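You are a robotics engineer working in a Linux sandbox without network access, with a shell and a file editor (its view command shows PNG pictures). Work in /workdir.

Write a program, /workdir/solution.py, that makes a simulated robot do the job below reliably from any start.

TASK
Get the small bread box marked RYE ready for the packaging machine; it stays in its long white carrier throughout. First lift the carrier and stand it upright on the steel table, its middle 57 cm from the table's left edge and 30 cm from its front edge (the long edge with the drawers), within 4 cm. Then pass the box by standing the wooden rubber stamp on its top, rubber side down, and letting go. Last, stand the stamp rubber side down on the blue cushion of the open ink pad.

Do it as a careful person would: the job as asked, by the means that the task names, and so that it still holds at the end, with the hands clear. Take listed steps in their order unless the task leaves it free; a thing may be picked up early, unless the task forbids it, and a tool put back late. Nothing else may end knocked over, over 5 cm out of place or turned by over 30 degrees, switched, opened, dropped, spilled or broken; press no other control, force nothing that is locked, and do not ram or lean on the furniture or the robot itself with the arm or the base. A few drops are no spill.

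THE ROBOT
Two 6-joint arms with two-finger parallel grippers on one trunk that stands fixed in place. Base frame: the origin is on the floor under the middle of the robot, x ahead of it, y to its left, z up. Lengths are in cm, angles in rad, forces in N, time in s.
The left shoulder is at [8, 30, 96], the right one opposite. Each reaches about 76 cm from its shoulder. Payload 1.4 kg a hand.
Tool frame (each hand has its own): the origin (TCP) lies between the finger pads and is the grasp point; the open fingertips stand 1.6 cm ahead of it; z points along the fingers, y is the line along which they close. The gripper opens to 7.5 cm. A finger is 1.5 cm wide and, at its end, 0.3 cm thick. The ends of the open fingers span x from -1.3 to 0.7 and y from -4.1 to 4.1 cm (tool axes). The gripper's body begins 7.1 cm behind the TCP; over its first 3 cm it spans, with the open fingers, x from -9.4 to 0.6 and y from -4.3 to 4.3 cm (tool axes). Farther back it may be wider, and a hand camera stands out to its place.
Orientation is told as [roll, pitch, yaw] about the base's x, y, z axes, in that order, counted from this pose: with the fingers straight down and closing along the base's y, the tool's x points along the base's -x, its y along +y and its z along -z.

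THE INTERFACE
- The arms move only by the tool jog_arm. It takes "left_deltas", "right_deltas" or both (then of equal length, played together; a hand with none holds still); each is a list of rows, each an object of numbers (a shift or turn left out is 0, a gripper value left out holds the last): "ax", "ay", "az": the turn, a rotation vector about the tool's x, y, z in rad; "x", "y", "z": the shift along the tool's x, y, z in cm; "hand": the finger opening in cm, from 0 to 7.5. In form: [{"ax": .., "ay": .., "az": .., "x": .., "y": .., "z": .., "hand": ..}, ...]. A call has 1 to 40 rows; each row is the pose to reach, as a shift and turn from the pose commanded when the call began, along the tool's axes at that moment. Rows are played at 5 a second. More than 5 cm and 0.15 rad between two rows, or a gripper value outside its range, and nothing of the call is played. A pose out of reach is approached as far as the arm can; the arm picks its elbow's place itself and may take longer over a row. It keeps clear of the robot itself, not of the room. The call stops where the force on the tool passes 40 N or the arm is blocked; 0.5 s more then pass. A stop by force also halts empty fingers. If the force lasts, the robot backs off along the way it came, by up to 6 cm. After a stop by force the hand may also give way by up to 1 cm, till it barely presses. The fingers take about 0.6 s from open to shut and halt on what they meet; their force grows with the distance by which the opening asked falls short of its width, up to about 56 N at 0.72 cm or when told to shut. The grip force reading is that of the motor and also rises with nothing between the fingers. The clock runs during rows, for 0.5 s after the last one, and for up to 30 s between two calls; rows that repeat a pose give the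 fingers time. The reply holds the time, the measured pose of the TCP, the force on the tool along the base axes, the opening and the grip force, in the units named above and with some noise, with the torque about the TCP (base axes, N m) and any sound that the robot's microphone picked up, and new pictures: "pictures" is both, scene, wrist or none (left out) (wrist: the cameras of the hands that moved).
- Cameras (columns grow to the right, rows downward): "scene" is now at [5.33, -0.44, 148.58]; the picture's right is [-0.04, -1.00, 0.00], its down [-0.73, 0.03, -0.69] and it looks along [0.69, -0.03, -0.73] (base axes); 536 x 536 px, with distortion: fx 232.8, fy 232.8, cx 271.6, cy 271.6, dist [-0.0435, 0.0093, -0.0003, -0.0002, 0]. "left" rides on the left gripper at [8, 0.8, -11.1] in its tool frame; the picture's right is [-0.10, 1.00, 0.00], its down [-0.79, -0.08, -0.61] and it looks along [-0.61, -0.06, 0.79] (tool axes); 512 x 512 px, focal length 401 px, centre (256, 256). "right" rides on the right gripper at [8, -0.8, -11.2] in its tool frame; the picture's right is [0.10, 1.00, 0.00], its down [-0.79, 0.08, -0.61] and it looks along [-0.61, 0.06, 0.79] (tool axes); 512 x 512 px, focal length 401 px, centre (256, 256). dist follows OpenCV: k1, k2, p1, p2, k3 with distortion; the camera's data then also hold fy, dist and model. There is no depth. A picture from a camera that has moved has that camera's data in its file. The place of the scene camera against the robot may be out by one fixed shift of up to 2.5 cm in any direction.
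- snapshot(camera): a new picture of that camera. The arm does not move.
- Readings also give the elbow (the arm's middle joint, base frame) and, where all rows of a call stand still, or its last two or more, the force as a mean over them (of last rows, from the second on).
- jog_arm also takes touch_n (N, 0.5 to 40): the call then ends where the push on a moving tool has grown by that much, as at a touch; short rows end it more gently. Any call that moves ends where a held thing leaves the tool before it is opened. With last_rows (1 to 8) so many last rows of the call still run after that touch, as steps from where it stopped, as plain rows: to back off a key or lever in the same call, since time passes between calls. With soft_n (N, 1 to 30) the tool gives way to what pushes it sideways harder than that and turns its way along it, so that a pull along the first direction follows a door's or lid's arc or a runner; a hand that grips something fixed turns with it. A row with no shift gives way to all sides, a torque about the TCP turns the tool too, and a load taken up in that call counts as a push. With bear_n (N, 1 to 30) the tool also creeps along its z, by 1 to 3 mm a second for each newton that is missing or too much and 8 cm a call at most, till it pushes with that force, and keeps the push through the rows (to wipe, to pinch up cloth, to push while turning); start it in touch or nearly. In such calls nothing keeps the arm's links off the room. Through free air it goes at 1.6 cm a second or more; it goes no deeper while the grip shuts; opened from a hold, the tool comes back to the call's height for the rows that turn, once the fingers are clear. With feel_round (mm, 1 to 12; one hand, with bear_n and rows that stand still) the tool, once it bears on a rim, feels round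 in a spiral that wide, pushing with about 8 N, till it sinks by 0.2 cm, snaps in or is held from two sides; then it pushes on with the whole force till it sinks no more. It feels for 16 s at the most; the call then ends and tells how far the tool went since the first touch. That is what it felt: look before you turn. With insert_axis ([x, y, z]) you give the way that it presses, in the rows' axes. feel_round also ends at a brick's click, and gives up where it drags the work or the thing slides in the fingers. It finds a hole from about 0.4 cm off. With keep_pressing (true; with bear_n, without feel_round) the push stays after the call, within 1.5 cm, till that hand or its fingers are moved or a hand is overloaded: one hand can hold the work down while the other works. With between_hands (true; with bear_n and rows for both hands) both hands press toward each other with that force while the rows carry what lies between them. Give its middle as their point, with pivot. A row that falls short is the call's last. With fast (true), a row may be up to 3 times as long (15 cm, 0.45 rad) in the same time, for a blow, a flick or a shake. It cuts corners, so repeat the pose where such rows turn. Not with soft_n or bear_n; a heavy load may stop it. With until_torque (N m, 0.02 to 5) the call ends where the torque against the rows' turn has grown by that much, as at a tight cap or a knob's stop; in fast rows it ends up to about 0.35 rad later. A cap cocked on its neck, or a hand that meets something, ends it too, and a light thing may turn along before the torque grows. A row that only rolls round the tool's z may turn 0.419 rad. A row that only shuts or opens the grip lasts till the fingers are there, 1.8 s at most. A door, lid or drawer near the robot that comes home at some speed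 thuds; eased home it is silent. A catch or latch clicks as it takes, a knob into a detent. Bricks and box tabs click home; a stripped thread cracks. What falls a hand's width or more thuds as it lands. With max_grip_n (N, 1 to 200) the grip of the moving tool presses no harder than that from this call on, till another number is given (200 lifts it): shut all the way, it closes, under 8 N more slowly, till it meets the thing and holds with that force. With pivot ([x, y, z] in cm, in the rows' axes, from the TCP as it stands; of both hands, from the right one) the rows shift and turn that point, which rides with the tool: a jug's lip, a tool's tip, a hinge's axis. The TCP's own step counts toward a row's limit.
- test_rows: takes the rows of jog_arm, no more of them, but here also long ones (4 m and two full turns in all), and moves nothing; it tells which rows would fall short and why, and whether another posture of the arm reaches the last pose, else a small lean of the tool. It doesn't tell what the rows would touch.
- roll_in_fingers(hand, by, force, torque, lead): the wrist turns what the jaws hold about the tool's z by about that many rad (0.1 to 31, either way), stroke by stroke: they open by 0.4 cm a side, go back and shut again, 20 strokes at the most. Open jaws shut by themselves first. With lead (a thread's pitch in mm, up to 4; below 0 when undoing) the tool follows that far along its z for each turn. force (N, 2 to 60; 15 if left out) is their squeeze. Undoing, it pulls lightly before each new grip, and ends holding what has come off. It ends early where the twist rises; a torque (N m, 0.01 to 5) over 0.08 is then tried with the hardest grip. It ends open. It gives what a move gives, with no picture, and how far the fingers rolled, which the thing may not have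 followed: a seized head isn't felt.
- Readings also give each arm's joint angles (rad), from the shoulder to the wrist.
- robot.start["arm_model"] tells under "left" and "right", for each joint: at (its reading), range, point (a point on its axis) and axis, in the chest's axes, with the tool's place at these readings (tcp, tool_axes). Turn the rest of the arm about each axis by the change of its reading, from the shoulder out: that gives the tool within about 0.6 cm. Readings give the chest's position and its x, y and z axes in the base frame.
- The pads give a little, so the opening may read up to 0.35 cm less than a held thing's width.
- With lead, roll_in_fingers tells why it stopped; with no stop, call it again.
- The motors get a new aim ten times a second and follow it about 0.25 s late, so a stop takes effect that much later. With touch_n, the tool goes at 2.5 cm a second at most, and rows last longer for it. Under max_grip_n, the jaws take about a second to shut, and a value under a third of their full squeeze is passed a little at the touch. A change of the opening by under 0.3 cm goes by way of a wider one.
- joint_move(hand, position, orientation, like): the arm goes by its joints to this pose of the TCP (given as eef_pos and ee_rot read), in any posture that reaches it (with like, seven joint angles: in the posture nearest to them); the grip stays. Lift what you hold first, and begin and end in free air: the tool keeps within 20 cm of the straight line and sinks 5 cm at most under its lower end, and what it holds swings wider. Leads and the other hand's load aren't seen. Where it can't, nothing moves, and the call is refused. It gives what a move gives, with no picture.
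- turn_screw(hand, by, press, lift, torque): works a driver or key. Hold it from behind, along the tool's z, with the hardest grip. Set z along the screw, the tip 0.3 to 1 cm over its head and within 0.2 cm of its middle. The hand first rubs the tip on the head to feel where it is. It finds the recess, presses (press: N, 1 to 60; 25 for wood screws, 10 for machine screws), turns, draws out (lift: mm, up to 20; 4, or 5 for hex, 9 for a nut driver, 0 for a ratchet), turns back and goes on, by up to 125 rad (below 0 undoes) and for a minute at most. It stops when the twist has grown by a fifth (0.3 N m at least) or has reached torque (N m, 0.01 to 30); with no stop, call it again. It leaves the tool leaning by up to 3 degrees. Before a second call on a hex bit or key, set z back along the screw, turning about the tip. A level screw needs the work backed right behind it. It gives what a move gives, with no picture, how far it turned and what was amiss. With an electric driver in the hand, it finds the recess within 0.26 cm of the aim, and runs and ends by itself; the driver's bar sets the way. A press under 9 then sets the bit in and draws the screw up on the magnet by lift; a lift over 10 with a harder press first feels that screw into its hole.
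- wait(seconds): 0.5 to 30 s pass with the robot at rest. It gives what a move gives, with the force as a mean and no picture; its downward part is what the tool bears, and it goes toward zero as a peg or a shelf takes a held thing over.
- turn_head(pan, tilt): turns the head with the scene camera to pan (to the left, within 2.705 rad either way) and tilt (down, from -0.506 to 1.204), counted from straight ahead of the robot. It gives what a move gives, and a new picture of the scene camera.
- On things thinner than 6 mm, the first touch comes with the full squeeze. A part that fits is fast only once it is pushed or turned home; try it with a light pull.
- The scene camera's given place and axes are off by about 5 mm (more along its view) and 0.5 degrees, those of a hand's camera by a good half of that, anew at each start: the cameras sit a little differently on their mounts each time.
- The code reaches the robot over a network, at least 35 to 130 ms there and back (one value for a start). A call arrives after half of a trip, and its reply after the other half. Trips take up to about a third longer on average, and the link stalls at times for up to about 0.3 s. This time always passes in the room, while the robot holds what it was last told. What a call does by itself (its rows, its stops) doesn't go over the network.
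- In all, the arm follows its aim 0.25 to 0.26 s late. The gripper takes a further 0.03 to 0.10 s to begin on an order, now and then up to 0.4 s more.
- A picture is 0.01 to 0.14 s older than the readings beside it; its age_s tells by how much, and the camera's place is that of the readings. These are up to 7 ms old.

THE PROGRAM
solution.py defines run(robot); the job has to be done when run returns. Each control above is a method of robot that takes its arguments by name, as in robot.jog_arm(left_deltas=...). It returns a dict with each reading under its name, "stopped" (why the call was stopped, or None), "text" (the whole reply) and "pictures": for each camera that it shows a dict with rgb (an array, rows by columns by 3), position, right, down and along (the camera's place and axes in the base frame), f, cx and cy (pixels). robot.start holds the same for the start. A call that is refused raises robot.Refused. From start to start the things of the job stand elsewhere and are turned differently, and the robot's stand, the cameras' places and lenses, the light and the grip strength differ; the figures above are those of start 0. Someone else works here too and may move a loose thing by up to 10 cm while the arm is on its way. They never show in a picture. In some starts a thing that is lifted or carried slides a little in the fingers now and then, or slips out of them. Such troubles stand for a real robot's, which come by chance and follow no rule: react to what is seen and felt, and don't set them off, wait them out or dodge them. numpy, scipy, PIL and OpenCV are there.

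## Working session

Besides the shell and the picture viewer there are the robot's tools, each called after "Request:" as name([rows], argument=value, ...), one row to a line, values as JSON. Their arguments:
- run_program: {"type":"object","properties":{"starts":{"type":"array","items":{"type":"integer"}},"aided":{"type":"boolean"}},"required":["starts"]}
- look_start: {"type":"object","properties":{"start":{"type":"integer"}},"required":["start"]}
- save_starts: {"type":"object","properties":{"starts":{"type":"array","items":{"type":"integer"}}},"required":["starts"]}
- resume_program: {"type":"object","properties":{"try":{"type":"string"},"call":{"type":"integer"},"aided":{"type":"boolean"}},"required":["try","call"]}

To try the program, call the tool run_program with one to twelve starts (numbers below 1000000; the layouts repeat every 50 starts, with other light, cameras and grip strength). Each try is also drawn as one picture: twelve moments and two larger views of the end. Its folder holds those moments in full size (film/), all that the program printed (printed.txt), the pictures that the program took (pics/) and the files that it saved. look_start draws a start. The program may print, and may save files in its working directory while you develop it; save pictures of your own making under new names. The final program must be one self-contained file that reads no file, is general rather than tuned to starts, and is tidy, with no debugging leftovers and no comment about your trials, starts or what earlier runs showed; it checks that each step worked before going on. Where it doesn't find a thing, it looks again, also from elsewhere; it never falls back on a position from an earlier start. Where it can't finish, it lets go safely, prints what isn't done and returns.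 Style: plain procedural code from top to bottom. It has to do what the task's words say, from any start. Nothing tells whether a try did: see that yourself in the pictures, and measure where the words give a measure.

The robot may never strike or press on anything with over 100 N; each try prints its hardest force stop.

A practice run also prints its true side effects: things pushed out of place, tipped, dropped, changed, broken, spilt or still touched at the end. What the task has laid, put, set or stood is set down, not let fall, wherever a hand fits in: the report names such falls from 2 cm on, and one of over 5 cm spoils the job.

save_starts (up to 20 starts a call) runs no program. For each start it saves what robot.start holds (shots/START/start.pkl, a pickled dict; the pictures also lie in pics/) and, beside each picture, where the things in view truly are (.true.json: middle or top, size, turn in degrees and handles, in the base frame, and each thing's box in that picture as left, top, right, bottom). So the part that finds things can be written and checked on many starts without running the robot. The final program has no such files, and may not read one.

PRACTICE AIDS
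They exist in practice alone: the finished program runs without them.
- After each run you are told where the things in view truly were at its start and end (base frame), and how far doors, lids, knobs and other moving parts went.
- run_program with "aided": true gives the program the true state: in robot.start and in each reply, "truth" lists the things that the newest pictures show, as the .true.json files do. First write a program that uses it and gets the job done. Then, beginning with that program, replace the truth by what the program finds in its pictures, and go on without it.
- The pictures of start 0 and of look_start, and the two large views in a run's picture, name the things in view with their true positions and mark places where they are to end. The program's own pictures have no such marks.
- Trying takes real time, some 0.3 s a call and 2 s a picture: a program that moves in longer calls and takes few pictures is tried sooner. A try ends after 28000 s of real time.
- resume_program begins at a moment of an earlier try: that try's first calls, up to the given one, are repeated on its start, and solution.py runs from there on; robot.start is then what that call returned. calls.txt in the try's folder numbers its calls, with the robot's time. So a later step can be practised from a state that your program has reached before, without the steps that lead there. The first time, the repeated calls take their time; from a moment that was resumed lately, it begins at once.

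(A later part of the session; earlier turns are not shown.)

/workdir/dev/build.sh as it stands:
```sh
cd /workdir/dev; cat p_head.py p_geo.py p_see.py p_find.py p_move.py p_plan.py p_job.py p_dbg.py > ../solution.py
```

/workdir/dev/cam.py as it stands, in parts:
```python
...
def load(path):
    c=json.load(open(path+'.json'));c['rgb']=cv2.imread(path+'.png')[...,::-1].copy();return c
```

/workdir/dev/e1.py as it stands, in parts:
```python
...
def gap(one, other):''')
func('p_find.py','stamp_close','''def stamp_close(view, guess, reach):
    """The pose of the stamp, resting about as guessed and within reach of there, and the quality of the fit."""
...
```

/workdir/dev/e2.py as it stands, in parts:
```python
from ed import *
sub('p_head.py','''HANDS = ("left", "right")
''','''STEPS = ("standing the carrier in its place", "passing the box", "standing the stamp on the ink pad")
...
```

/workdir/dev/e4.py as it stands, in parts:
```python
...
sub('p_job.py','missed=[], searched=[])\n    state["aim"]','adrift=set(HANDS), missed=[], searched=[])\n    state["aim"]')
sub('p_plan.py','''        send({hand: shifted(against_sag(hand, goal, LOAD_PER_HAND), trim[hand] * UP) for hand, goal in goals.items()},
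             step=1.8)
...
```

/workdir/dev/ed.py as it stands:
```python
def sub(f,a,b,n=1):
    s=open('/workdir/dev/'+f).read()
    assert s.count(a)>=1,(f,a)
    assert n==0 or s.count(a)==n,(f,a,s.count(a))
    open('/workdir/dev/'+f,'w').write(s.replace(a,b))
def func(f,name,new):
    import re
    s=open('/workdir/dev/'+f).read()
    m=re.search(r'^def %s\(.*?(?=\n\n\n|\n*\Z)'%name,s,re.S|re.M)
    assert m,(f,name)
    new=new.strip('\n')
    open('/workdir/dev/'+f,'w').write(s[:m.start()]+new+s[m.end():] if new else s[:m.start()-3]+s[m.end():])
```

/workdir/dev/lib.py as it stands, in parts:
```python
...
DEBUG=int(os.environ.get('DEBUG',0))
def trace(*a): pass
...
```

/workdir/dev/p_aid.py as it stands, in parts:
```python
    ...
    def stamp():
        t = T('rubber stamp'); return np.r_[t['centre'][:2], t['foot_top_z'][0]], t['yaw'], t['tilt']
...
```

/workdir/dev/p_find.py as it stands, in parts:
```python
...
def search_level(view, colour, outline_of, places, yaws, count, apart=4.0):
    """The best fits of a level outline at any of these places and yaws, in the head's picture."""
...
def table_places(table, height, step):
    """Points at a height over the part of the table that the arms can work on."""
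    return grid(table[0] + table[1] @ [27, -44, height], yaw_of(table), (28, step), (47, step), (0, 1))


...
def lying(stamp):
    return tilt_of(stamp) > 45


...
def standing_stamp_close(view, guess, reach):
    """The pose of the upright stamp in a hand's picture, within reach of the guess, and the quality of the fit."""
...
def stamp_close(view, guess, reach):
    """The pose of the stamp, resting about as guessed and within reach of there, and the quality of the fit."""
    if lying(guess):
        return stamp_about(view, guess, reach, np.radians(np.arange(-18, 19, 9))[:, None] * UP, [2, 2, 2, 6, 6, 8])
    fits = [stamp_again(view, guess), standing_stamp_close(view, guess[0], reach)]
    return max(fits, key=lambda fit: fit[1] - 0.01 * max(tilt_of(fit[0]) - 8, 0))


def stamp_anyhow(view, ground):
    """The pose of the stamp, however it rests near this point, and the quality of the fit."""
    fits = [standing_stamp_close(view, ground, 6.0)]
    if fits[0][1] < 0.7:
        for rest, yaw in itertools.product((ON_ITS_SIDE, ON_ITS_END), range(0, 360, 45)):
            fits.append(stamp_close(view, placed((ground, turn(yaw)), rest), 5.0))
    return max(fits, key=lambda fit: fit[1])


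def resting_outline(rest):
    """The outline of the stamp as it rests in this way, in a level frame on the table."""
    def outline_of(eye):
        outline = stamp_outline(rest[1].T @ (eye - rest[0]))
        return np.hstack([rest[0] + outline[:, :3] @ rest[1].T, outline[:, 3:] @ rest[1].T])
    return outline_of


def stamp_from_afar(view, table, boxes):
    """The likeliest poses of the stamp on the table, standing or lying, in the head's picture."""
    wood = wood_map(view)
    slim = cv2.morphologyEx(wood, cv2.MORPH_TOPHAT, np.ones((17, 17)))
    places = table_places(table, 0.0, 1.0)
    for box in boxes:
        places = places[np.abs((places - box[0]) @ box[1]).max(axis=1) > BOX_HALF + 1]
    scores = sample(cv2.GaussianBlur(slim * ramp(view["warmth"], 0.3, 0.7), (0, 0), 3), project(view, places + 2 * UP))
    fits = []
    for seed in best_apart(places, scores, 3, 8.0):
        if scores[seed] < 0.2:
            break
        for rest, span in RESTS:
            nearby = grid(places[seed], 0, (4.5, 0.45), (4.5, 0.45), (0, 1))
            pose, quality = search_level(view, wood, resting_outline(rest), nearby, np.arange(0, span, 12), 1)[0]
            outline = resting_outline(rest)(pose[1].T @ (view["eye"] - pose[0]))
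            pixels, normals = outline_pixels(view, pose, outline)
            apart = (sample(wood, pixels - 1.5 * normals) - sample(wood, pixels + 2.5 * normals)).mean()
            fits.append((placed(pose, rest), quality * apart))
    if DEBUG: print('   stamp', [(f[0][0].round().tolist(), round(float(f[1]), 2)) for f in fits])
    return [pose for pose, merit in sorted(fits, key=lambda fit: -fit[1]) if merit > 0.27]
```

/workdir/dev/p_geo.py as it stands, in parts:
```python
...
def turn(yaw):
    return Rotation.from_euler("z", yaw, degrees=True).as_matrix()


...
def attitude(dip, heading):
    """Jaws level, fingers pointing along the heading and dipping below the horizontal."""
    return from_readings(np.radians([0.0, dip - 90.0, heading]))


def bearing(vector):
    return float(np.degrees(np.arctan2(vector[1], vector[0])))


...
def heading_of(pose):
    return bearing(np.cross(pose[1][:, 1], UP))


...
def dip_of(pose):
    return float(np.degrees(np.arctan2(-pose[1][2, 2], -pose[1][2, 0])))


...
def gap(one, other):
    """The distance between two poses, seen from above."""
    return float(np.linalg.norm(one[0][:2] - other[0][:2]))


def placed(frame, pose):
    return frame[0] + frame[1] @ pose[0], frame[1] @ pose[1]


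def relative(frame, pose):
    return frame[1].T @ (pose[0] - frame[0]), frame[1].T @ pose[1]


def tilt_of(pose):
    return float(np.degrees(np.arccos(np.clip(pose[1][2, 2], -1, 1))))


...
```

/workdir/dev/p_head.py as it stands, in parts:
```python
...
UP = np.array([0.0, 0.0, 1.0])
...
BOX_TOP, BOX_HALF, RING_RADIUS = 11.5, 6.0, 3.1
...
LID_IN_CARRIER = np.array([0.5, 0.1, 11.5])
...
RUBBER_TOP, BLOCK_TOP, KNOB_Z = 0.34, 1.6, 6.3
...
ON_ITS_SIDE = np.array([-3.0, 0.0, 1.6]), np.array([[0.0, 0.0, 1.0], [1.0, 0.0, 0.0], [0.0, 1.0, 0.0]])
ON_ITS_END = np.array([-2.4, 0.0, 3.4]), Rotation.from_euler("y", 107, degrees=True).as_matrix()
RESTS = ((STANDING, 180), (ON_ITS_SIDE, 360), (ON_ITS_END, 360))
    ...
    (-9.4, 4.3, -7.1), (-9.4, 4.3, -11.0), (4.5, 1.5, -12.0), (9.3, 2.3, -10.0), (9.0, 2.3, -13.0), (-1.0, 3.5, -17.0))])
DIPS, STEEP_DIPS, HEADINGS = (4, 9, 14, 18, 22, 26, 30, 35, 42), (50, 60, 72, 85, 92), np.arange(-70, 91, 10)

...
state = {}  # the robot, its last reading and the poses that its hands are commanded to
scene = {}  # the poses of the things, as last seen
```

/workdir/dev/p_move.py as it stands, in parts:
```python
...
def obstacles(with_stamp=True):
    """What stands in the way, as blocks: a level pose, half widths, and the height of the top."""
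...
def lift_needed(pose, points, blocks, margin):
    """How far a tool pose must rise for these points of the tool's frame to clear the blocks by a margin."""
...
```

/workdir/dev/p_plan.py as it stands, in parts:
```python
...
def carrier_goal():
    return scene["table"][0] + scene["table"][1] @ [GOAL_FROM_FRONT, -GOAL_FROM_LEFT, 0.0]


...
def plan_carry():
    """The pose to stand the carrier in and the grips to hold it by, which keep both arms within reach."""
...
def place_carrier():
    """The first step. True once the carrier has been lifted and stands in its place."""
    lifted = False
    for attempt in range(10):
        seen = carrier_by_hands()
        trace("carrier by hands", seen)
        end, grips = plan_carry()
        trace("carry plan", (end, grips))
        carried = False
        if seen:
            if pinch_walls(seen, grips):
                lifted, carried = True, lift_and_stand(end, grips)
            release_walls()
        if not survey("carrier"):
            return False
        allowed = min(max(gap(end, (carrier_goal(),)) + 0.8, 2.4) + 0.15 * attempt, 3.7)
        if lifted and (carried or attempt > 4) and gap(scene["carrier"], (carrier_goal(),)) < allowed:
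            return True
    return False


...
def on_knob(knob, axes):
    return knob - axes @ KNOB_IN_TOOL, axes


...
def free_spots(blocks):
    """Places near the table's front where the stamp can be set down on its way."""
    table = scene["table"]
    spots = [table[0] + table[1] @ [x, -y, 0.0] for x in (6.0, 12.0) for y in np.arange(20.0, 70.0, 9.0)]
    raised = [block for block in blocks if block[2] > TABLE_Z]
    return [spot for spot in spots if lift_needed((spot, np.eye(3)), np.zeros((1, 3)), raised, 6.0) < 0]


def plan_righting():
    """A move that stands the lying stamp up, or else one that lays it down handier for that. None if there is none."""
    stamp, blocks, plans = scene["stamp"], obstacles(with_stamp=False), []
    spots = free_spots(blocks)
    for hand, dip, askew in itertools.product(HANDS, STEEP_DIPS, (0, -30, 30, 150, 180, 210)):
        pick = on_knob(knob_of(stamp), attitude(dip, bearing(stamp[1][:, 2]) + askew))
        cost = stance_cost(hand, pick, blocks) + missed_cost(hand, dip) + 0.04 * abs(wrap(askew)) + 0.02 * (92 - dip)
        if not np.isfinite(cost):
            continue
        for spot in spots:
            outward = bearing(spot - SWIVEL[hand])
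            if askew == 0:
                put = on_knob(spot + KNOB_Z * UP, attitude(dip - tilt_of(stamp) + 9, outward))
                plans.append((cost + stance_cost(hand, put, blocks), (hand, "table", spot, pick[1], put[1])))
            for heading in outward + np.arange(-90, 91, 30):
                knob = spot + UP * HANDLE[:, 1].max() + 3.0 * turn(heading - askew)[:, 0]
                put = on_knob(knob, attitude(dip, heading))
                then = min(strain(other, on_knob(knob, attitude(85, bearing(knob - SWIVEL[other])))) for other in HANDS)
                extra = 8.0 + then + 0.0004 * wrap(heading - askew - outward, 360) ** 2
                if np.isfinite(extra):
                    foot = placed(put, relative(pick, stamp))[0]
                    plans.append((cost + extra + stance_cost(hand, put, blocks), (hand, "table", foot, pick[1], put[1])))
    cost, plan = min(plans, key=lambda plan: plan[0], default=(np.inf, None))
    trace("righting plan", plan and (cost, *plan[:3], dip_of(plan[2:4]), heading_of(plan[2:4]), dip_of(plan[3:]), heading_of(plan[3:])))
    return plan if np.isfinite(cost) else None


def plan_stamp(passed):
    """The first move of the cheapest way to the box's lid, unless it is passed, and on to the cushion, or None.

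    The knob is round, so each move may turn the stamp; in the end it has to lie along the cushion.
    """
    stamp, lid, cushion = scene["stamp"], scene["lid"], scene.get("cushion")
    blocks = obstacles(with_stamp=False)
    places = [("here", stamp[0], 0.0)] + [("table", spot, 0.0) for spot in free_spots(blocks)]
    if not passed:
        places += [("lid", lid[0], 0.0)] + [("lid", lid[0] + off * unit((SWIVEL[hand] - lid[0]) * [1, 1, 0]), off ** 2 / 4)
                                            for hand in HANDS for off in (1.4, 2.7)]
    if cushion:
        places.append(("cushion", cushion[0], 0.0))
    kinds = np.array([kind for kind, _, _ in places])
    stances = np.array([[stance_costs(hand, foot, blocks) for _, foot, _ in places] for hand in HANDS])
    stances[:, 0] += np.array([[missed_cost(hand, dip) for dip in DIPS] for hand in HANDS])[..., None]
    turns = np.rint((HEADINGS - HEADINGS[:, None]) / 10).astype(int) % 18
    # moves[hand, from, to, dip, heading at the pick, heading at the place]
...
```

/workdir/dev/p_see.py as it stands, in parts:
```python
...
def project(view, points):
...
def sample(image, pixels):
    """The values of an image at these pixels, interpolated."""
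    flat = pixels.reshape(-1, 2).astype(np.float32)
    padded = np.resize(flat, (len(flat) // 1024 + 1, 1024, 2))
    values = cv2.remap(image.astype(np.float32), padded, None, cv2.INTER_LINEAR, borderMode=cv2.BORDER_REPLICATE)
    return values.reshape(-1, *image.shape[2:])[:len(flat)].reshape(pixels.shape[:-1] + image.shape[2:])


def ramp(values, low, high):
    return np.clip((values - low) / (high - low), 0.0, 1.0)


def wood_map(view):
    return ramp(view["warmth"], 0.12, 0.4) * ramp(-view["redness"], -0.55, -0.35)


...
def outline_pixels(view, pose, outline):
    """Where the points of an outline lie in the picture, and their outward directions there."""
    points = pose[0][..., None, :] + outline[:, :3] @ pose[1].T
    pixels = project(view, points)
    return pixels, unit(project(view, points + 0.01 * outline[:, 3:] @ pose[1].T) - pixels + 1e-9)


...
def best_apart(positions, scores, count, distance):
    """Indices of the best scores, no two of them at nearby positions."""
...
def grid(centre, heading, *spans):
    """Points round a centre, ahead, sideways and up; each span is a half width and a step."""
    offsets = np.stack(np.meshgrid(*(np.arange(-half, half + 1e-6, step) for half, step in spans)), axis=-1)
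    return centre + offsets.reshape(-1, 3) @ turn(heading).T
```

```bash
cd /workdir/dev; cat > e5.py <<'E'
from ed import *
func('p_find.py','stamp_from_afar','''def stamp_from_afar(view, table, boxes):
    """The likeliest places of the stamp in the head's picture, as standing poses: only a hand can tell if it lies."""
    wood = wood_map(view)
    slim = cv2.morphologyEx(wood, cv2.MORPH_TOPHAT, np.ones((17, 17)))
    places = table_places(table, 0.0, 1.0)
    for box in boxes:
        places = places[np.abs((places - box[0]) @ box[1]).max(axis=1) > BOX_HALF + 1]
    scores = sample(cv2.GaussianBlur(slim * ramp(view["warmth"], 0.3, 0.7), (0, 0), 3), project(view, places + 2 * UP))
    fits = []
    for seed in best_apart(places, scores, 3, 8.0):
        if scores[seed] < 0.2:
            break
        nearby, poses, merits = grid(places[seed], 0, (4.5, 0.45), (4.5, 0.45), (0, 1)), [], []
        for rest, span in RESTS:
            pose, quality = search_level(view, wood, resting_outline(rest), nearby, np.arange(0, span, 12), 1)[0]
            outline = resting_outline(rest)(pose[1].T @ (view["eye"] - pose[0]))
            pixels, normals = outline_pixels(view, pose, outline)
            poses.append(pose)
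            merits.append(quality * (sample(wood, pixels - 1.5 * normals) - sample(wood, pixels + 2.5 * normals)).mean())
        fits.append((poses[0 if merits[0] > 0.7 * max(merits) else np.argmax(merits)], max(merits)))
        if DEBUG: print('   stamp', fits[-1][0][0].round(), np.round(merits, 2))
    return [pose for pose, merit in sorted(fits, key=lambda fit: -fit[1]) if merit > 0.27]
''')
func('p_find.py','stamp_anyhow','''def stamp_anyhow(view, ground):
    """The pose of the stamp, however it rests near this point, and the quality of the fit."""
    fits = [standing_stamp_close(view, ground, 6.0)]
    if fits[0][1] < 0.75:
        for rest, yaw in itertools.product((ON_ITS_SIDE, ON_ITS_END), range(0, 360, 45)):
            pose, quality = stamp_close(view, placed((ground, turn(yaw)), rest), 5.0)
            fits += [(pose, quality)] * (quality > 0.64)
    return max(fits, key=lambda fit: fit[1])
''')
sub('p_head.py','(50, 60, 72, 85, 92)','(50, 60, 72, 85, 92, 100)')
sub('p_plan.py','''            if askew == 0:
                put = on_knob(spot + KNOB_Z * UP, attitude(dip - tilt_of(stamp) + 9, outward))
''','''            for heading in range(-45, 46, 15) if askew == 0 and dip > 80 else ():
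                put = on_knob(spot + KNOB_Z * UP, attitude(dip - tilt_of(stamp) + 7, heading))
''')
sub('p_plan.py','''    spots = [table[0] + table[1] @ [x, -y, 0.0] for x in (6.0, 12.0) for y in np.arange(20.0, 70.0, 9.0)]
''','''    spots = [table[0] + table[1] @ [x, -y, 0.0] for x in (6.0, 12.0) for y in np.arange(11.0, 85.0, 9.0)]
''')
sub('p_plan.py','''    places = [("here", stamp[0], 0.0)] + [("table", spot, 0.0) for spot in free_spots(blocks)]
''','''    places = [("here", stamp[0], 0.0)]
    places += [("table", spot, 1.0 * (relative(scene["table"], (spot, UP))[0][0] < 9)) for spot in free_spots(blocks)]
''')
sub('p_plan.py','allowed = min(max(gap(end, (carrier_goal(),)) + 0.8, 2.4) + 0.15 * attempt, 3.7)','allowed = min(3.1 + 0.15 * attempt, 3.7)')
E
python3 e5.py; cat > t_right.py <<'E'
from lib import *
state.update(missed=[],searched=[]);rng=np.random.default_rng(int(sys.argv[1]))
for k in map(int,sys.argv[2:]):
    t=json.load(open('../shots/%d/pics/000_scene.true.json'%k));t=t if isinstance(t,list) else t['things']
    T={x['name']+('T' if 'top' in x else ''):x for x in t}
    if not all(n in T for n in ('ink padT','rubber stamp')): continue
    P=lambda n,z:(np.r_[(T[n].get('centre') or T[n]['top'])[:2],z],turn(T[n].get('yaw',0)))
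    scene.clear();scene.update(table=(np.array(T['buffer tableT']['top'])+[-39,71,0],np.eye(3)),carrier=P('walled loaf carrier',86),cushion=P('ink padT',87.4),stamp=P('rubber stamp',86),boxes=[P(n,86) for n in('small white bread box','bread block') if n in T])
    end,g=plan_carry();scene['carrier']=end;scene['lid']=(end[0]+LID_IN_CARRIER,end[1])
    for trial in range(3):
        while 1:
            p=scene['table'][0]+[rng.uniform(5,22),-rng.uniform(15,65),0]
            if lift_needed((p,np.eye(3)),np.zeros((1,3)),[b for b in obstacles(False) if b[2]>86],4)<0: break
        rest=[ON_ITS_SIDE,ON_ITS_END][rng.integers(2)];scene['stamp']=placed((p,turn(rng.uniform(0,360))),rest)
        out='%2d %s dir %.0f t%.0f:'%(k,p[:2].round(),bearing(scene['stamp'][1][:,2]),tilt_of(scene['stamp']));t0=time.time()
        for n in range(5):
            p=plan_righting()
            if p is None: out+=' NONE';break
            out+=' %s %s d%.0f>%.0f h%.0f>%.0f |'%(p[0][0],p[2][:2].round(),dip_of((0,p[3])),dip_of((0,p[4])),heading_of((0,p[3])),heading_of((0,p[4])))
            scene['stamp']=(p[2],p[4]@p[3].T@scene['stamp'][1])
            if not lying(scene['stamp']): out+=' UP';break
        print(out,'%.0fs'%(time.time()-t0))
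E
python3 t_right.py 0 0 1 2 3 4 5 9 19 21 22 | sed 's/  */ /g'; python3 - <<'E'
from lib import *
for d in sorted(glob.glob('../runs/01[147]_start*')):
    L=pickle.load(open(d+'/log.pkl','rb'));TR=pickle.load(open(d+'/trace.pkl','rb'))
    T={}
    for x in L: T.update({t['name']+('T' if 'top' in t else ''):t for t in x[1].get('truth',[])})
    plan=[v for i,n,v in TR if n=='carry plan'];sv=[v for i,n,v in TR if n=='survey' and 'carrier' in v]
    if plan: print(d[8:],'head rel plan',(sv[-1]['carrier'][0]-plan[-1][0][0])[:2].round(1),'true rel goal',(np.array(T['walled loaf carrier']['centre'])-T['buffer tableT']['top']-[-9,14,0])[:2].round(1))
E
```

```text
 0 [57. 4.] dir 6 t90: l [44. 20.] d50>50 h6>18 | l [47. 21.] d85>2 h18>0 | UP 1s
 0 [ 56. -19.] dir -164 t90: r [ 46. -30.] d72>72 h-14>86 | r [ 47. -33.] d100>17 h-64>0 | UP 2s
 0 [ 46. -26.] dir -97 t107: r [ 47. -33.] d100>0 h-97>0 | UP 2s
 1 [ 59. -16.] dir -165 t90: r [ 60. -30.] d60>60 h15>28 | r [ 60. -34.] d72>72 h28>-32 | r [ 60. -34.] d72>72 h-32>-32 | r [ 60. -34.] d72>72 h-32>-32 | r [ 60. -34.] d72>72 h-32>-32 | 2s
 1 [61. 6.] dir 45 t90: NONE 0s
 1 [58. -9.] dir -171 t90: r [ 60. -30.] d60>60 h9>28 | r [ 60. -34.] d72>72 h28>-32 | r [ 60. -34.] d72>72 h-32>-32 | r [ 60. -34.] d72>72 h-32>-32 | r [ 60. -34.] d72>72 h-32>-32 | 2s
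 2 [51. 3.] dir -24 t107: l [45. 24.] d50>50 h-24>-41 | l [47. -5.] d92>-8 h-41>-15 | UP 1s
 2 [52. -2.] dir 116 t107: r [ 44. -32.] d50>50 h86>-33 | r [47. 4.] d92>-8 h-3>15 | UP 2s
 2 [56. 10.] dir -40 t107: l [45. 24.] d50>50 h-40>-41 | l [47. -5.] d92>-8 h-41>-15 | UP 1s
 3 [45. 1.] dir 30 t90: r [ 39. -27.] d60>60 h30>5 | r [ 42. -27.] d100>17 h5>0 | UP 3s
 3 [ 45. -12.] dir 121 t90: r [ 42. -27.] d100>17 h121>0 | UP 2s
 3 [44. 9.] dir -73 t90: l [42. 9.] d85>2 h-73>0 | UP 2s
 4 [45. 29.] dir 71 t107: l [42. 9.] d100>0 h71>0 | UP 2s
 4 [43. 3.] dir 108 t90: r [ 39. -27.] d60>60 h108>5 | r [ 42. -27.] d100>17 h5>0 | UP 4s
 4 [52. 22.] dir 131 t107: l [39. 27.] d100>100 h101>-35 | l [42. 9.] d100>0 h-5>0 | UP 3s
 5 [ 48. -14.] dir -26 t107: r [ 44. -33.] d72>72 h-26>-4 | r [47. 3.] d92>-8 h-4>15 | UP 2s
 5 [ 53. -31.] dir 153 t90: r [ 46. -30.] d85>85 h-57>86 | r [ 47. -33.] d100>17 h-64>0 | UP 3s
 5 [ 57. -33.] dir -18 t90: NONE 0s
 9 [49. -1.] dir -169 t90: l [39. 24.] d100>100 h-139>19 | l [42. 41.] d92>9 h-11>0 | UP 3s
 9 [53. 1.] dir -24 t90: NONE 0s
 9 [43. 1.] dir -12 t107: l [39. 32.] d60>60 h-12>3 | l [42. 14.] d100>0 h3>0 | UP 3s
19 [ 51. -21.] dir -7 t107: r [ 49. -30.] d72>72 h-7>32 | r [ 49. -30.] d72>72 h32>32 | r [ 49. -30.] d72>72 h32>32 | r [ 49. -30.] d72>72 h32>32 | r [ 49. -30.] d72>72 h32>32 | 2s
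19 [ 55. -18.] dir 96 t90: r [ 49. -30.] d50>50 h96>32 | r [ 49. -30.] d72>72 h32>32 | r [ 49. -30.] d72>72 h32>32 | r [ 49. -30.] d72>72 h32>32 | r [ 49. -30.] d72>72 h32>32 | 2s
19 [60. -0.] dir -25 t107: NONE 0s
21 [42. -5.] dir 10 t90: r [42. -9.] d85>2 h10>0 | UP 1s
21 [53. 31.] dir -87 t107: l [42. 9.] d100>0 h-87>0 | UP 1s
21 [ 50. -14.] dir -57 t90: r [ 39. -27.] d50>50 h-57>5 | r [ 42. -27.] d100>17 h5>0 | UP 2s
22 [37. 15.] dir 155 t90: l [35. 24.] d100>100 h5>-96 | l [37. 36.] d100>17 h54>-15 | UP 4s
22 [40. 20.] dir 81 t90: l [37. 36.] d100>17 h81>-15 | UP 3s
22 [38. 18.] dir -149 t107: l [37. 9.] d100>0 h-149>0 | UP 3s
011_start1 head rel plan [-0.2 -0.1] true rel goal [-2.8  1.2]
011_start10 head rel plan [-0.  -0.3] true rel goal [-0.1 -0.1]
011_start11 head rel plan [ 0.6 -0.8] true rel goal [ 0.5 -0.7]
011_start12 head rel plan [-16.6  10.6] true rel goal [-16.5  10.7]
011_start13 head rel plan [-0.1  0.7] true rel goal [-0.3  1.4]
011_start14 head rel plan [-0.1 -0.3] true rel goal [-0.2  0.1]
011_start15 head rel plan [-0.1  0. ] true rel goal [-0.2  0.7]
011_start7 head rel plan [ 0.1 -1.4] true rel goal [-0.1 -0.8]
011_start8 head rel plan [-0.  0.] true rel goal [-0.1  0.4]
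011_start9 head rel plan [-0.1 -0.4] true rel goal [-0.1 -0.6]
014_start1 head rel plan [-0.2 -0.2] true rel goal [-2.8  1. ]
014_start12 head rel plan [-0.   0.9] true rel goal [-0.1  0.9]
014_start16 head rel plan [-0.1  0.4] true rel goal [-0.1  0.3]
014_start17 head rel plan [0.1 0.2] true rel goal [-0.1  1. ]
014_start18 head rel plan [ 0.5 -0.3] true rel goal [0.2 0.4]
014_start9 head rel plan [-0.1 -0.2] true rel goal [-0.2 -0.4]
017_start18 head rel plan [-0.1  0.1] true rel goal [-0.3  0.8]
017_start19 head rel plan [-0.7 -0. ] true rel goal [-2.   1.2]
017_start20 head rel plan [0.1 0.7] true rel goal [0.1 1.1]
017_start21 head rel plan [-0.1 -0.7] true rel goal [-0.3 -0.6]
017_start22 head rel plan [-0.   0.2] true rel goal [0.  0.5]
017_start23 head rel plan [-0.   0.5] true rel goal [0.  0.8]
017_start24 head rel plan [-0.1 -0.7] true rel goal [-0.1 -0.1]
017_start25 head rel plan [-0.  -1.2] true rel goal [-0.2 -0.6]
```

```bash
cd /workdir/dev; bash build.sh; cat > sum.py <<'E'
"""one line per run: judged by truth"""
from lib import *
import re
for d in sys.argv[1:]:
    if not os.path.exists(d+'/log.pkl'): print(d,'no log');continue
    L=pickle.load(open(d+'/log.pkl','rb'));TR=pickle.load(open(d+'/trace.pkl','rb'));txt=open(d+'/log.txt').read()
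    n=lambda name:sum(1 for x in TR if x[1]==name)
    flags=[l.strip()[5:75] for l in txt.split('\n') if 'TEXT' in l]
    slid=max([max(v[1].values()) for i,nm,v in TR if nm=='carry'] or [0])
    print(os.path.basename(d),'carries',n('carry plan'),'slid %.1f'%slid,'plans',n('stamp plan'),'right',n('righting plan'),'moves',n('lowered'),'surveys',n('survey'),'t %.0f'%[x[1]['clock'] for x in L if 'clock' in x[1]][-1],flags,'CRASH' if 'Traceback' in txt else '')
E
```

```text
(no output)
```

Request:
run_program(starts=[21,19,26,27,28,29,50,51], aided=true)

```text
start 21: the program ran to its end; ended at 224 s after 139 calls; force stops 0; side effects: none; picture: runs/018_start21/film.png
truly, at the start (base frame, cm): walled loaf carrier middle [41.7, -10.1, 92.9], turned 0.0 degrees; buffer table top [75.0, -24.0, 86.0], turned -90.0 degrees; rubber stamp middle [40.0, 23.4, 89.9], turned -44.0 degrees; small rye bread box middle [42.2, -10.0, 92.0], turned -90.0 degrees; ink pad top [63.7, 16.5, 87.4], turned 86.0 degrees; ink pad middle [60.1, 16.7, 86.8], turned 86.0 degrees; small white bread box middle [69.2, 31.0, 91.5], turned -92.0 degrees; tool drawer middle [52.5, 11.0, 74.3], slid to 0.0 (shut 0.0, open 36.0); supply drawer middle [52.5, -59.0, 74.3], slid to 0.0 (shut 0.0, open 36.0); bread block middle [75.0, -45.0, 91.9]; writing pad middle [75.0, -65.0, 86.4], turned -94.0 degrees
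truly, at the end (base frame, cm): walled loaf carrier middle [65.7, -10.6, 92.9], turned 0.0 degrees; buffer table top [75.0, -24.0, 86.0], turned -90.0 degrees; rubber stamp middle [63.0, 16.9, 91.3], turned -94.0 degrees; small rye bread box middle [66.1, -10.4, 92.0], turned -90.0 degrees; ink pad top [63.7, 16.5, 87.4], turned 86.0 degrees; supply drawer middle [52.5, -59.0, 74.3], slid to 0.0 (shut 0.0, open 36.0)
truly, parts that move: tool drawer slides from 0 (shut) to 360 (open) mm: 0 at the start, 0 to 0 on the way, 0 at the end; supply drawer slides from 0 (shut) to 360 (open) mm: 0 at the start, 0 to 0 on the way, 0 at the end; feed pusher slides from 0 (shut) to 1280 (open) mm: 0 at the start, 0 to 0 on the way, 0 at the end
Done.

start 19: the program ran to its end; ended at 456 s after 237 calls; force stops 0; side effects: none; picture: runs/018_start19/film.png
truly, at the start (base frame, cm): walled loaf carrier middle [51.9, -20.1, 92.9], turned 0.0 degrees; buffer table top [85.0, -34.0, 86.0], turned -90.0 degrees; rubber stamp middle [50.4, 15.5, 89.9], turned -56.0 degrees; small rye bread box middle [52.4, -20.0, 92.0], turned -90.0 degrees; ink pad top [59.8, 11.0, 87.4], turned -90.0 degrees; ink pad middle [63.4, 11.0, 86.8], turned -90.0 degrees; tool drawer middle [62.5, 1.0, 74.3], slid to 0.0 (shut 0.0, open 36.0); small white bread box middle [79.4, 21.0, 91.5], turned -92.0 degrees
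truly, at the end (base frame, cm): walled loaf carrier middle [73.0, -17.9, 92.9], turned 5.0 degrees; buffer table top [85.0, -34.0, 86.0], turned -90.0 degrees; rubber stamp middle [59.7, 11.2, 91.3], turned -90.0 degrees; small rye bread box middle [73.4, -17.8, 92.0], turned -85.0 degrees; ink pad top [59.8, 11.0, 87.4], turned -90.0 degrees
truly, parts that move: tool drawer slides from 0 (shut) to 360 (open) mm: 0 at the start, 0 to 0 on the way, 0 at the end; supply drawer slides from 0 (shut) to 360 (open) mm: 0 at the start, 0 to 0 on the way, 0 at the end; feed pusher slides from 0 (shut) to 1280 (open) mm: 0 at the start, 0 to 0 on the way, 0 at the end
Done.

start 26: the program ran to its end; ended at 213 s after 118 calls; force stops 0; side effects: none; picture: runs/018_start26/film.png
truly, at the start (base frame, cm): walled loaf carrier middle [54.5, -20.2, 92.9], turned 0.0 degrees; buffer table top [80.0, -29.0, 86.0], turned -90.0 degrees; rubber stamp middle [43.8, 12.3, 89.9], turned 76.0 degrees; small rye bread box middle [55.0, -20.1, 92.0], turned -90.0 degrees; ink pad top [64.8, 11.5, 87.4], turned 1.0 degrees; ink pad middle [64.7, 15.1, 86.8], turned 1.0 degrees; tool drawer middle [57.5, 6.0, 74.3], slid to 0.0 (shut 0.0, open 36.0); small white bread box middle [82.0, 20.9, 91.5], turned -92.0 degrees
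truly, at the end (base frame, cm): walled loaf carrier middle [70.8, -15.2, 92.9], turned 1.0 degrees; buffer table top [80.0, -29.0, 86.0], turned -90.0 degrees; rubber stamp middle [64.0, 12.2, 91.3], turned 1.0 degrees; small rye bread box middle [71.3, -15.1, 92.0], turned -89.0 degrees; ink pad top [64.8, 11.5, 87.4], turned 1.0 degrees
truly, parts that move: tool drawer slides from 0 (shut) to 360 (open) mm: 0 at the start, 0 to 0 on the way, 0 at the end; supply drawer slides from 0 (shut) to 360 (open) mm: 0 at the start, 0 to 0 on the way, 0 at the end; feed pusher slides from 0 (shut) to 1280 (open) mm: 0 at the start, 0 to 0 on the way, 0 at the end
Done.

start 27: the program ran to its end; ended at 222 s after 121 calls; force stops 0; side effects: none; picture: runs/018_start27/film.png
truly, at the start (base frame, cm): walled loaf carrier middle [54.5, -1.2, 92.9], turned 0.0 degrees; buffer table top [80.0, -19.0, 86.0], turned -90.0 degrees; rubber stamp middle [48.8, 27.9, 89.9], turned -128.0 degrees; small rye bread box middle [55.0, -1.1, 92.0], turned -90.0 degrees; ink pad middle [62.4, 38.9, 86.8], turned 90.0 degrees; tool drawer middle [57.5, 16.0, 74.3], slid to 0.0 (shut 0.0, open 36.0); supply drawer middle [57.5, -54.0, 74.3], slid to 0.0 (shut 0.0, open 36.0); bread block middle [80.0, -40.0, 91.9]; small white bread box middle [82.0, 39.9, 91.5], turned -92.0 degrees
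truly, at the end (base frame, cm): walled loaf carrier middle [70.9, -3.5, 92.9], turned 2.0 degrees; buffer table top [80.0, -19.0, 86.0], turned -90.0 degrees; rubber stamp middle [65.6, 38.9, 91.3], turned -90.0 degrees; small rye bread box middle [71.4, -3.3, 92.0], turned -88.0 degrees; ink pad top [66.0, 38.9, 87.4], turned 90.0 degrees; ink pad middle [62.4, 38.9, 86.8], turned 90.0 degrees
truly, parts that move: tool drawer slides from 0 (shut) to 360 (open) mm: 0 at the start, 0 to 0 on the way, 0 at the end; supply drawer slides from 0 (shut) to 360 (open) mm: 0 at the start, 0 to 0 on the way, 0 at the end; feed pusher slides from 0 (shut) to 1280 (open) mm: 0 at the start, 0 to 0 on the way, 0 at the end
Done.

start 28: the program ran to its end; ended at 186 s after 117 calls; force stops 0; side effects: none; picture: runs/018_start28/film.png
truly, at the start (base frame, cm): walled loaf carrier middle [49.5, -9.0, 92.9], turned 0.0 degrees; buffer table top [75.0, -34.0, 86.0], turned -90.0 degrees; rubber stamp middle [43.9, 16.4, 89.9], turned -109.0 degrees; small rye bread box middle [50.0, -8.9, 92.0], turned -90.0 degrees; ink pad top [62.9, 24.7, 87.4], turned 30.0 degrees; ink pad middle [61.1, 27.8, 86.8], turned 30.0 degrees; tool drawer middle [52.5, 1.0, 74.3], slid to 0.0 (shut 0.0, open 36.0); small white bread box middle [77.0, 32.1, 91.5], turned -92.0 degrees
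truly, at the end (base frame, cm): walled loaf carrier middle [65.7, -19.7, 92.9], turned 0.0 degrees; buffer table top [75.0, -34.0, 86.0], turned -90.0 degrees; rubber stamp middle [62.1, 25.3, 91.3], turned -151.0 degrees; small rye bread box middle [66.2, -19.6, 92.0], turned -90.0 degrees; ink pad top [62.9, 24.7, 87.4], turned 30.0 degrees
truly, parts that move: tool drawer slides from 0 (shut) to 360 (open) mm: 0 at the start, 0 to 0 on the way, 0 at the end; supply drawer slides from 0 (shut) to 360 (open) mm: 0 at the start, 0 to 0 on the way, 0 at the end; feed pusher slides from 0 (shut) to 1280 (open) mm: 0 at the start, 0 to 0 on the way, 0 at the end
Done.

start 29: the program ran to its end; ended at 242 s after 140 calls; force stops 0; side effects: none; picture: runs/018_start29/film.png
truly, at the start (base frame, cm): walled loaf carrier middle [48.5, -5.1, 92.9], turned 0.0 degrees; buffer table top [80.0, -19.0, 86.0], turned -90.0 degrees; rubber stamp middle [45.6, 23.0, 89.9], turned 17.0 degrees; small rye bread box middle [49.0, -5.0, 92.0], turned -90.0 degrees; ink pad top [64.3, 32.9, 87.4], turned 96.0 degrees; ink pad middle [60.7, 32.5, 86.8], turned 96.0 degrees; tool drawer middle [57.5, 16.0, 74.3], slid to 0.0 (shut 0.0, open 36.0); supply drawer middle [57.5, -54.0, 74.3], slid to 0.0 (shut 0.0, open 36.0)
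truly, at the end (base frame, cm): walled loaf carrier middle [70.4, -5.4, 92.9], turned 0.0 degrees; buffer table top [80.0, -19.0, 86.0], turned -90.0 degrees; rubber stamp middle [64.1, 32.2, 91.3], turned 94.0 degrees; small rye bread box middle [70.9, -5.3, 92.0], turned -90.0 degrees; ink pad top [64.3, 32.9, 87.4], turned 96.0 degrees
truly, parts that move: tool drawer slides from 0 (shut) to 360 (open) mm: 0 at the start, 0 to 0 on the way, 0 at the end; supply drawer slides from 0 (shut) to 360 (open) mm: 0 at the start, 0 to 0 on the way, 0 at the end; feed pusher slides from 0 (shut) to 1280 (open) mm: 0 at the start, 0 to 0 on the way, 0 at the end
Done.

start 50: the program ran to its end; ended at 207 s after 117 calls; force stops 0; side effects: none; picture: runs/018_start50/film.png
truly, at the start (base frame, cm): walled loaf carrier middle [54.5, -15.4, 92.9], turned 0.0 degrees; buffer table top [80.0, -39.0, 86.0], turned -90.0 degrees; rubber stamp middle [51.5, 11.6, 89.9], turned -143.0 degrees; small rye bread box middle [55.0, -15.3, 92.0], turned -90.0 degrees; ink pad top [66.2, 26.2, 87.4], turned 79.0 degrees; ink pad middle [62.6, 26.9, 86.8], turned 79.0 degrees; tool drawer middle [57.5, -4.0, 74.3], slid to 0.0 (shut 0.0, open 36.0); small white bread box middle [82.0, 25.7, 91.5], turned -92.0 degrees
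truly, at the end (base frame, cm): walled loaf carrier middle [70.2, -23.2, 92.9], turned 3.0 degrees; buffer table top [80.0, -39.0, 86.0], turned -90.0 degrees; rubber stamp middle [65.9, 26.1, 91.3], turned -102.0 degrees; small rye bread box middle [70.7, -23.0, 92.0], turned -87.0 degrees; ink pad top [66.2, 26.2, 87.4], turned 79.0 degrees
truly, parts that move: tool drawer slides from 0 (shut) to 360 (open) mm: 0 at the start, 0 to 0 on the way, 0 at the end; supply drawer slides from 0 (shut) to 360 (open) mm: 0 at the start, 0 to 0 on the way, 0 at the end; feed pusher slides from 0 (shut) to 1280 (open) mm: 0 at the start, 0 to 0 on the way, 0 at the end; tunnel guard lid turns from 0 (shut) to 195 (open) degrees: -0 at the start, -0 to -0 on the way, -0 at the end
Done.

start 51: the program ran to its end; ended at 483 s after 223 calls; force stops 0; side effects: none; picture: runs/018_start51/film.png
truly, at the start (base frame, cm): walled loaf carrier middle [58.2, -15.1, 92.9], turned 0.0 degrees; buffer table top [90.0, -29.0, 86.0], turned -90.0 degrees; rubber stamp middle [55.0, 20.2, 89.9], turned -166.0 degrees; small rye bread box middle [58.7, -15.0, 92.0], turned -90.0 degrees; ink pad top [72.4, 24.5, 87.4], turned 176.0 degrees; ink pad middle [72.2, 20.9, 86.8], turned 176.0 degrees; tool drawer middle [67.5, 6.0, 74.3], slid to 0.0 (shut 0.0, open 36.0)
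truly, at the end (base frame, cm): walled loaf carrier middle [75.0, -12.8, 92.9], turned 10.0 degrees; buffer table top [90.0, -29.0, 86.0], turned -90.0 degrees; rubber stamp middle [55.0, 20.2, 89.9], turned -166.0 degrees; small rye bread box middle [75.4, -12.5, 92.0], turned -80.0 degrees; ink pad top [72.4, 24.5, 87.4], turned 176.0 degrees
truly, parts that move: tool drawer slides from 0 (shut) to 360 (open) mm: 0 at the start, 0 to 0 on the way, 0 at the end; supply drawer slides from 0 (shut) to 360 (open) mm: 0 at the start, 0 to 0 on the way, 0 at the end; feed pusher slides from 0 (shut) to 1280 (open) mm: 0 at the start, 0 to 0 on the way, 0 at the end
Not done: standing the carrier in its place; passing the box; standing the stamp on the ink pad
```

```bash
cd /workdir/dev; ls; wc -l p_*.py ../solution.py; python3 sum.py ../runs/018_*
```

```text
aim.py
ba.py
base.py
brief.sh
build.sh
cal.py
cal_stamp.py
cam.py
e1.py
e2.py
e3.py
e4.py
e5.py
ed.py
exp.sh
kin.py
lib.py
m.png
mm.py
mont.py
old_job.txt
p_aid.py
p_dbg.py
p_find.py
p_geo.py
p_head.py
p_job.py
p_move.py
p_plan.py
p_see.py
pnp1.py
reach.py
scan.py
show.py
stiff.py
sum.py
t_again.py
t_close.py
t_cush.py
t_err.py
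t_head.py
t_onc.py
t_p1.py
t_plan.py
t_reach.py
t_rect.py
t_right.py
t_sfar.py
t_stamp.py
tab.py
x1.py
x2.py
z.png
z1.png
z2.png
z3.png
z4.png
zoom.py
   138 p_aid.py
    49 p_dbg.py
   365 p_find.py
   131 p_geo.py
    58 p_head.py
   267 p_job.py
   224 p_move.py
   263 p_plan.py
   147 p_see.py
  1504 ../solution.py
  3146 total
018_start19 carries 7 slid 3.6 plans 2 right 0 moves 2 surveys 11 t 456 ['stopped in row 2 (right hand): the held thing left the tool; the comma', 'stopped in row 8 (right hand): the arm was blocked; the commanded pose', 'stopped in row 9 (right hand): the arm was blocked; the commanded pose', 'stopped in row 11 (right hand): the arm was blocked; the commanded pos', 'stopped in row 9 (right hand): the arm was blocked; the commanded pose', 'stopped in row 5 (right hand): the arm was blocked; the commanded pose', 'stopped in row 4 (right hand): the arm was blocked; the commanded pose'] 
018_start21 carries 2 slid 2.8 plans 3 right 0 moves 3 surveys 5 t 224 [] 
018_start26 carries 1 slid 0.0 plans 3 right 0 moves 3 surveys 4 t 213 [] 
018_start27 carries 1 slid 0.0 plans 3 right 0 moves 3 surveys 4 t 222 [] 
018_start28 carries 1 slid 0.0 plans 3 right 0 moves 3 surveys 4 t 186 [] 
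018_start29 carries 1 slid 0.0 plans 3 right 0 moves 3 surveys 4 t 242 [] 
018_start50 carries 1 slid 0.0 plans 3 right 0 moves 3 surveys 4 t 207 [] 
018_start51 carries 10 slid 5.4 plans 0 right 0 moves 0 surveys 11 t 483 ['stopped in row 4 (right hand): the arm was blocked; the commanded pose', 'stopped in row 8 (right hand): the arm was blocked; the commanded pose', 'stopped in row 10 (right hand): the arm was blocked; the commanded pos', 'stopped in row 9 (right hand): the arm was blocked; the commanded pose', 'stopped in row 9 (right hand): the arm was blocked; the commanded pose', 'stopped in row 9 (right hand): the arm was blocked; the commanded pose', 'stopped in row 9 (right hand): the arm was blocked; the commanded pose', 'stopped in row 9 (right hand): the arm was blocked; the commanded pose', 'stopped in row 9 (right hand): the arm was blocked; the commanded pose'] 
```

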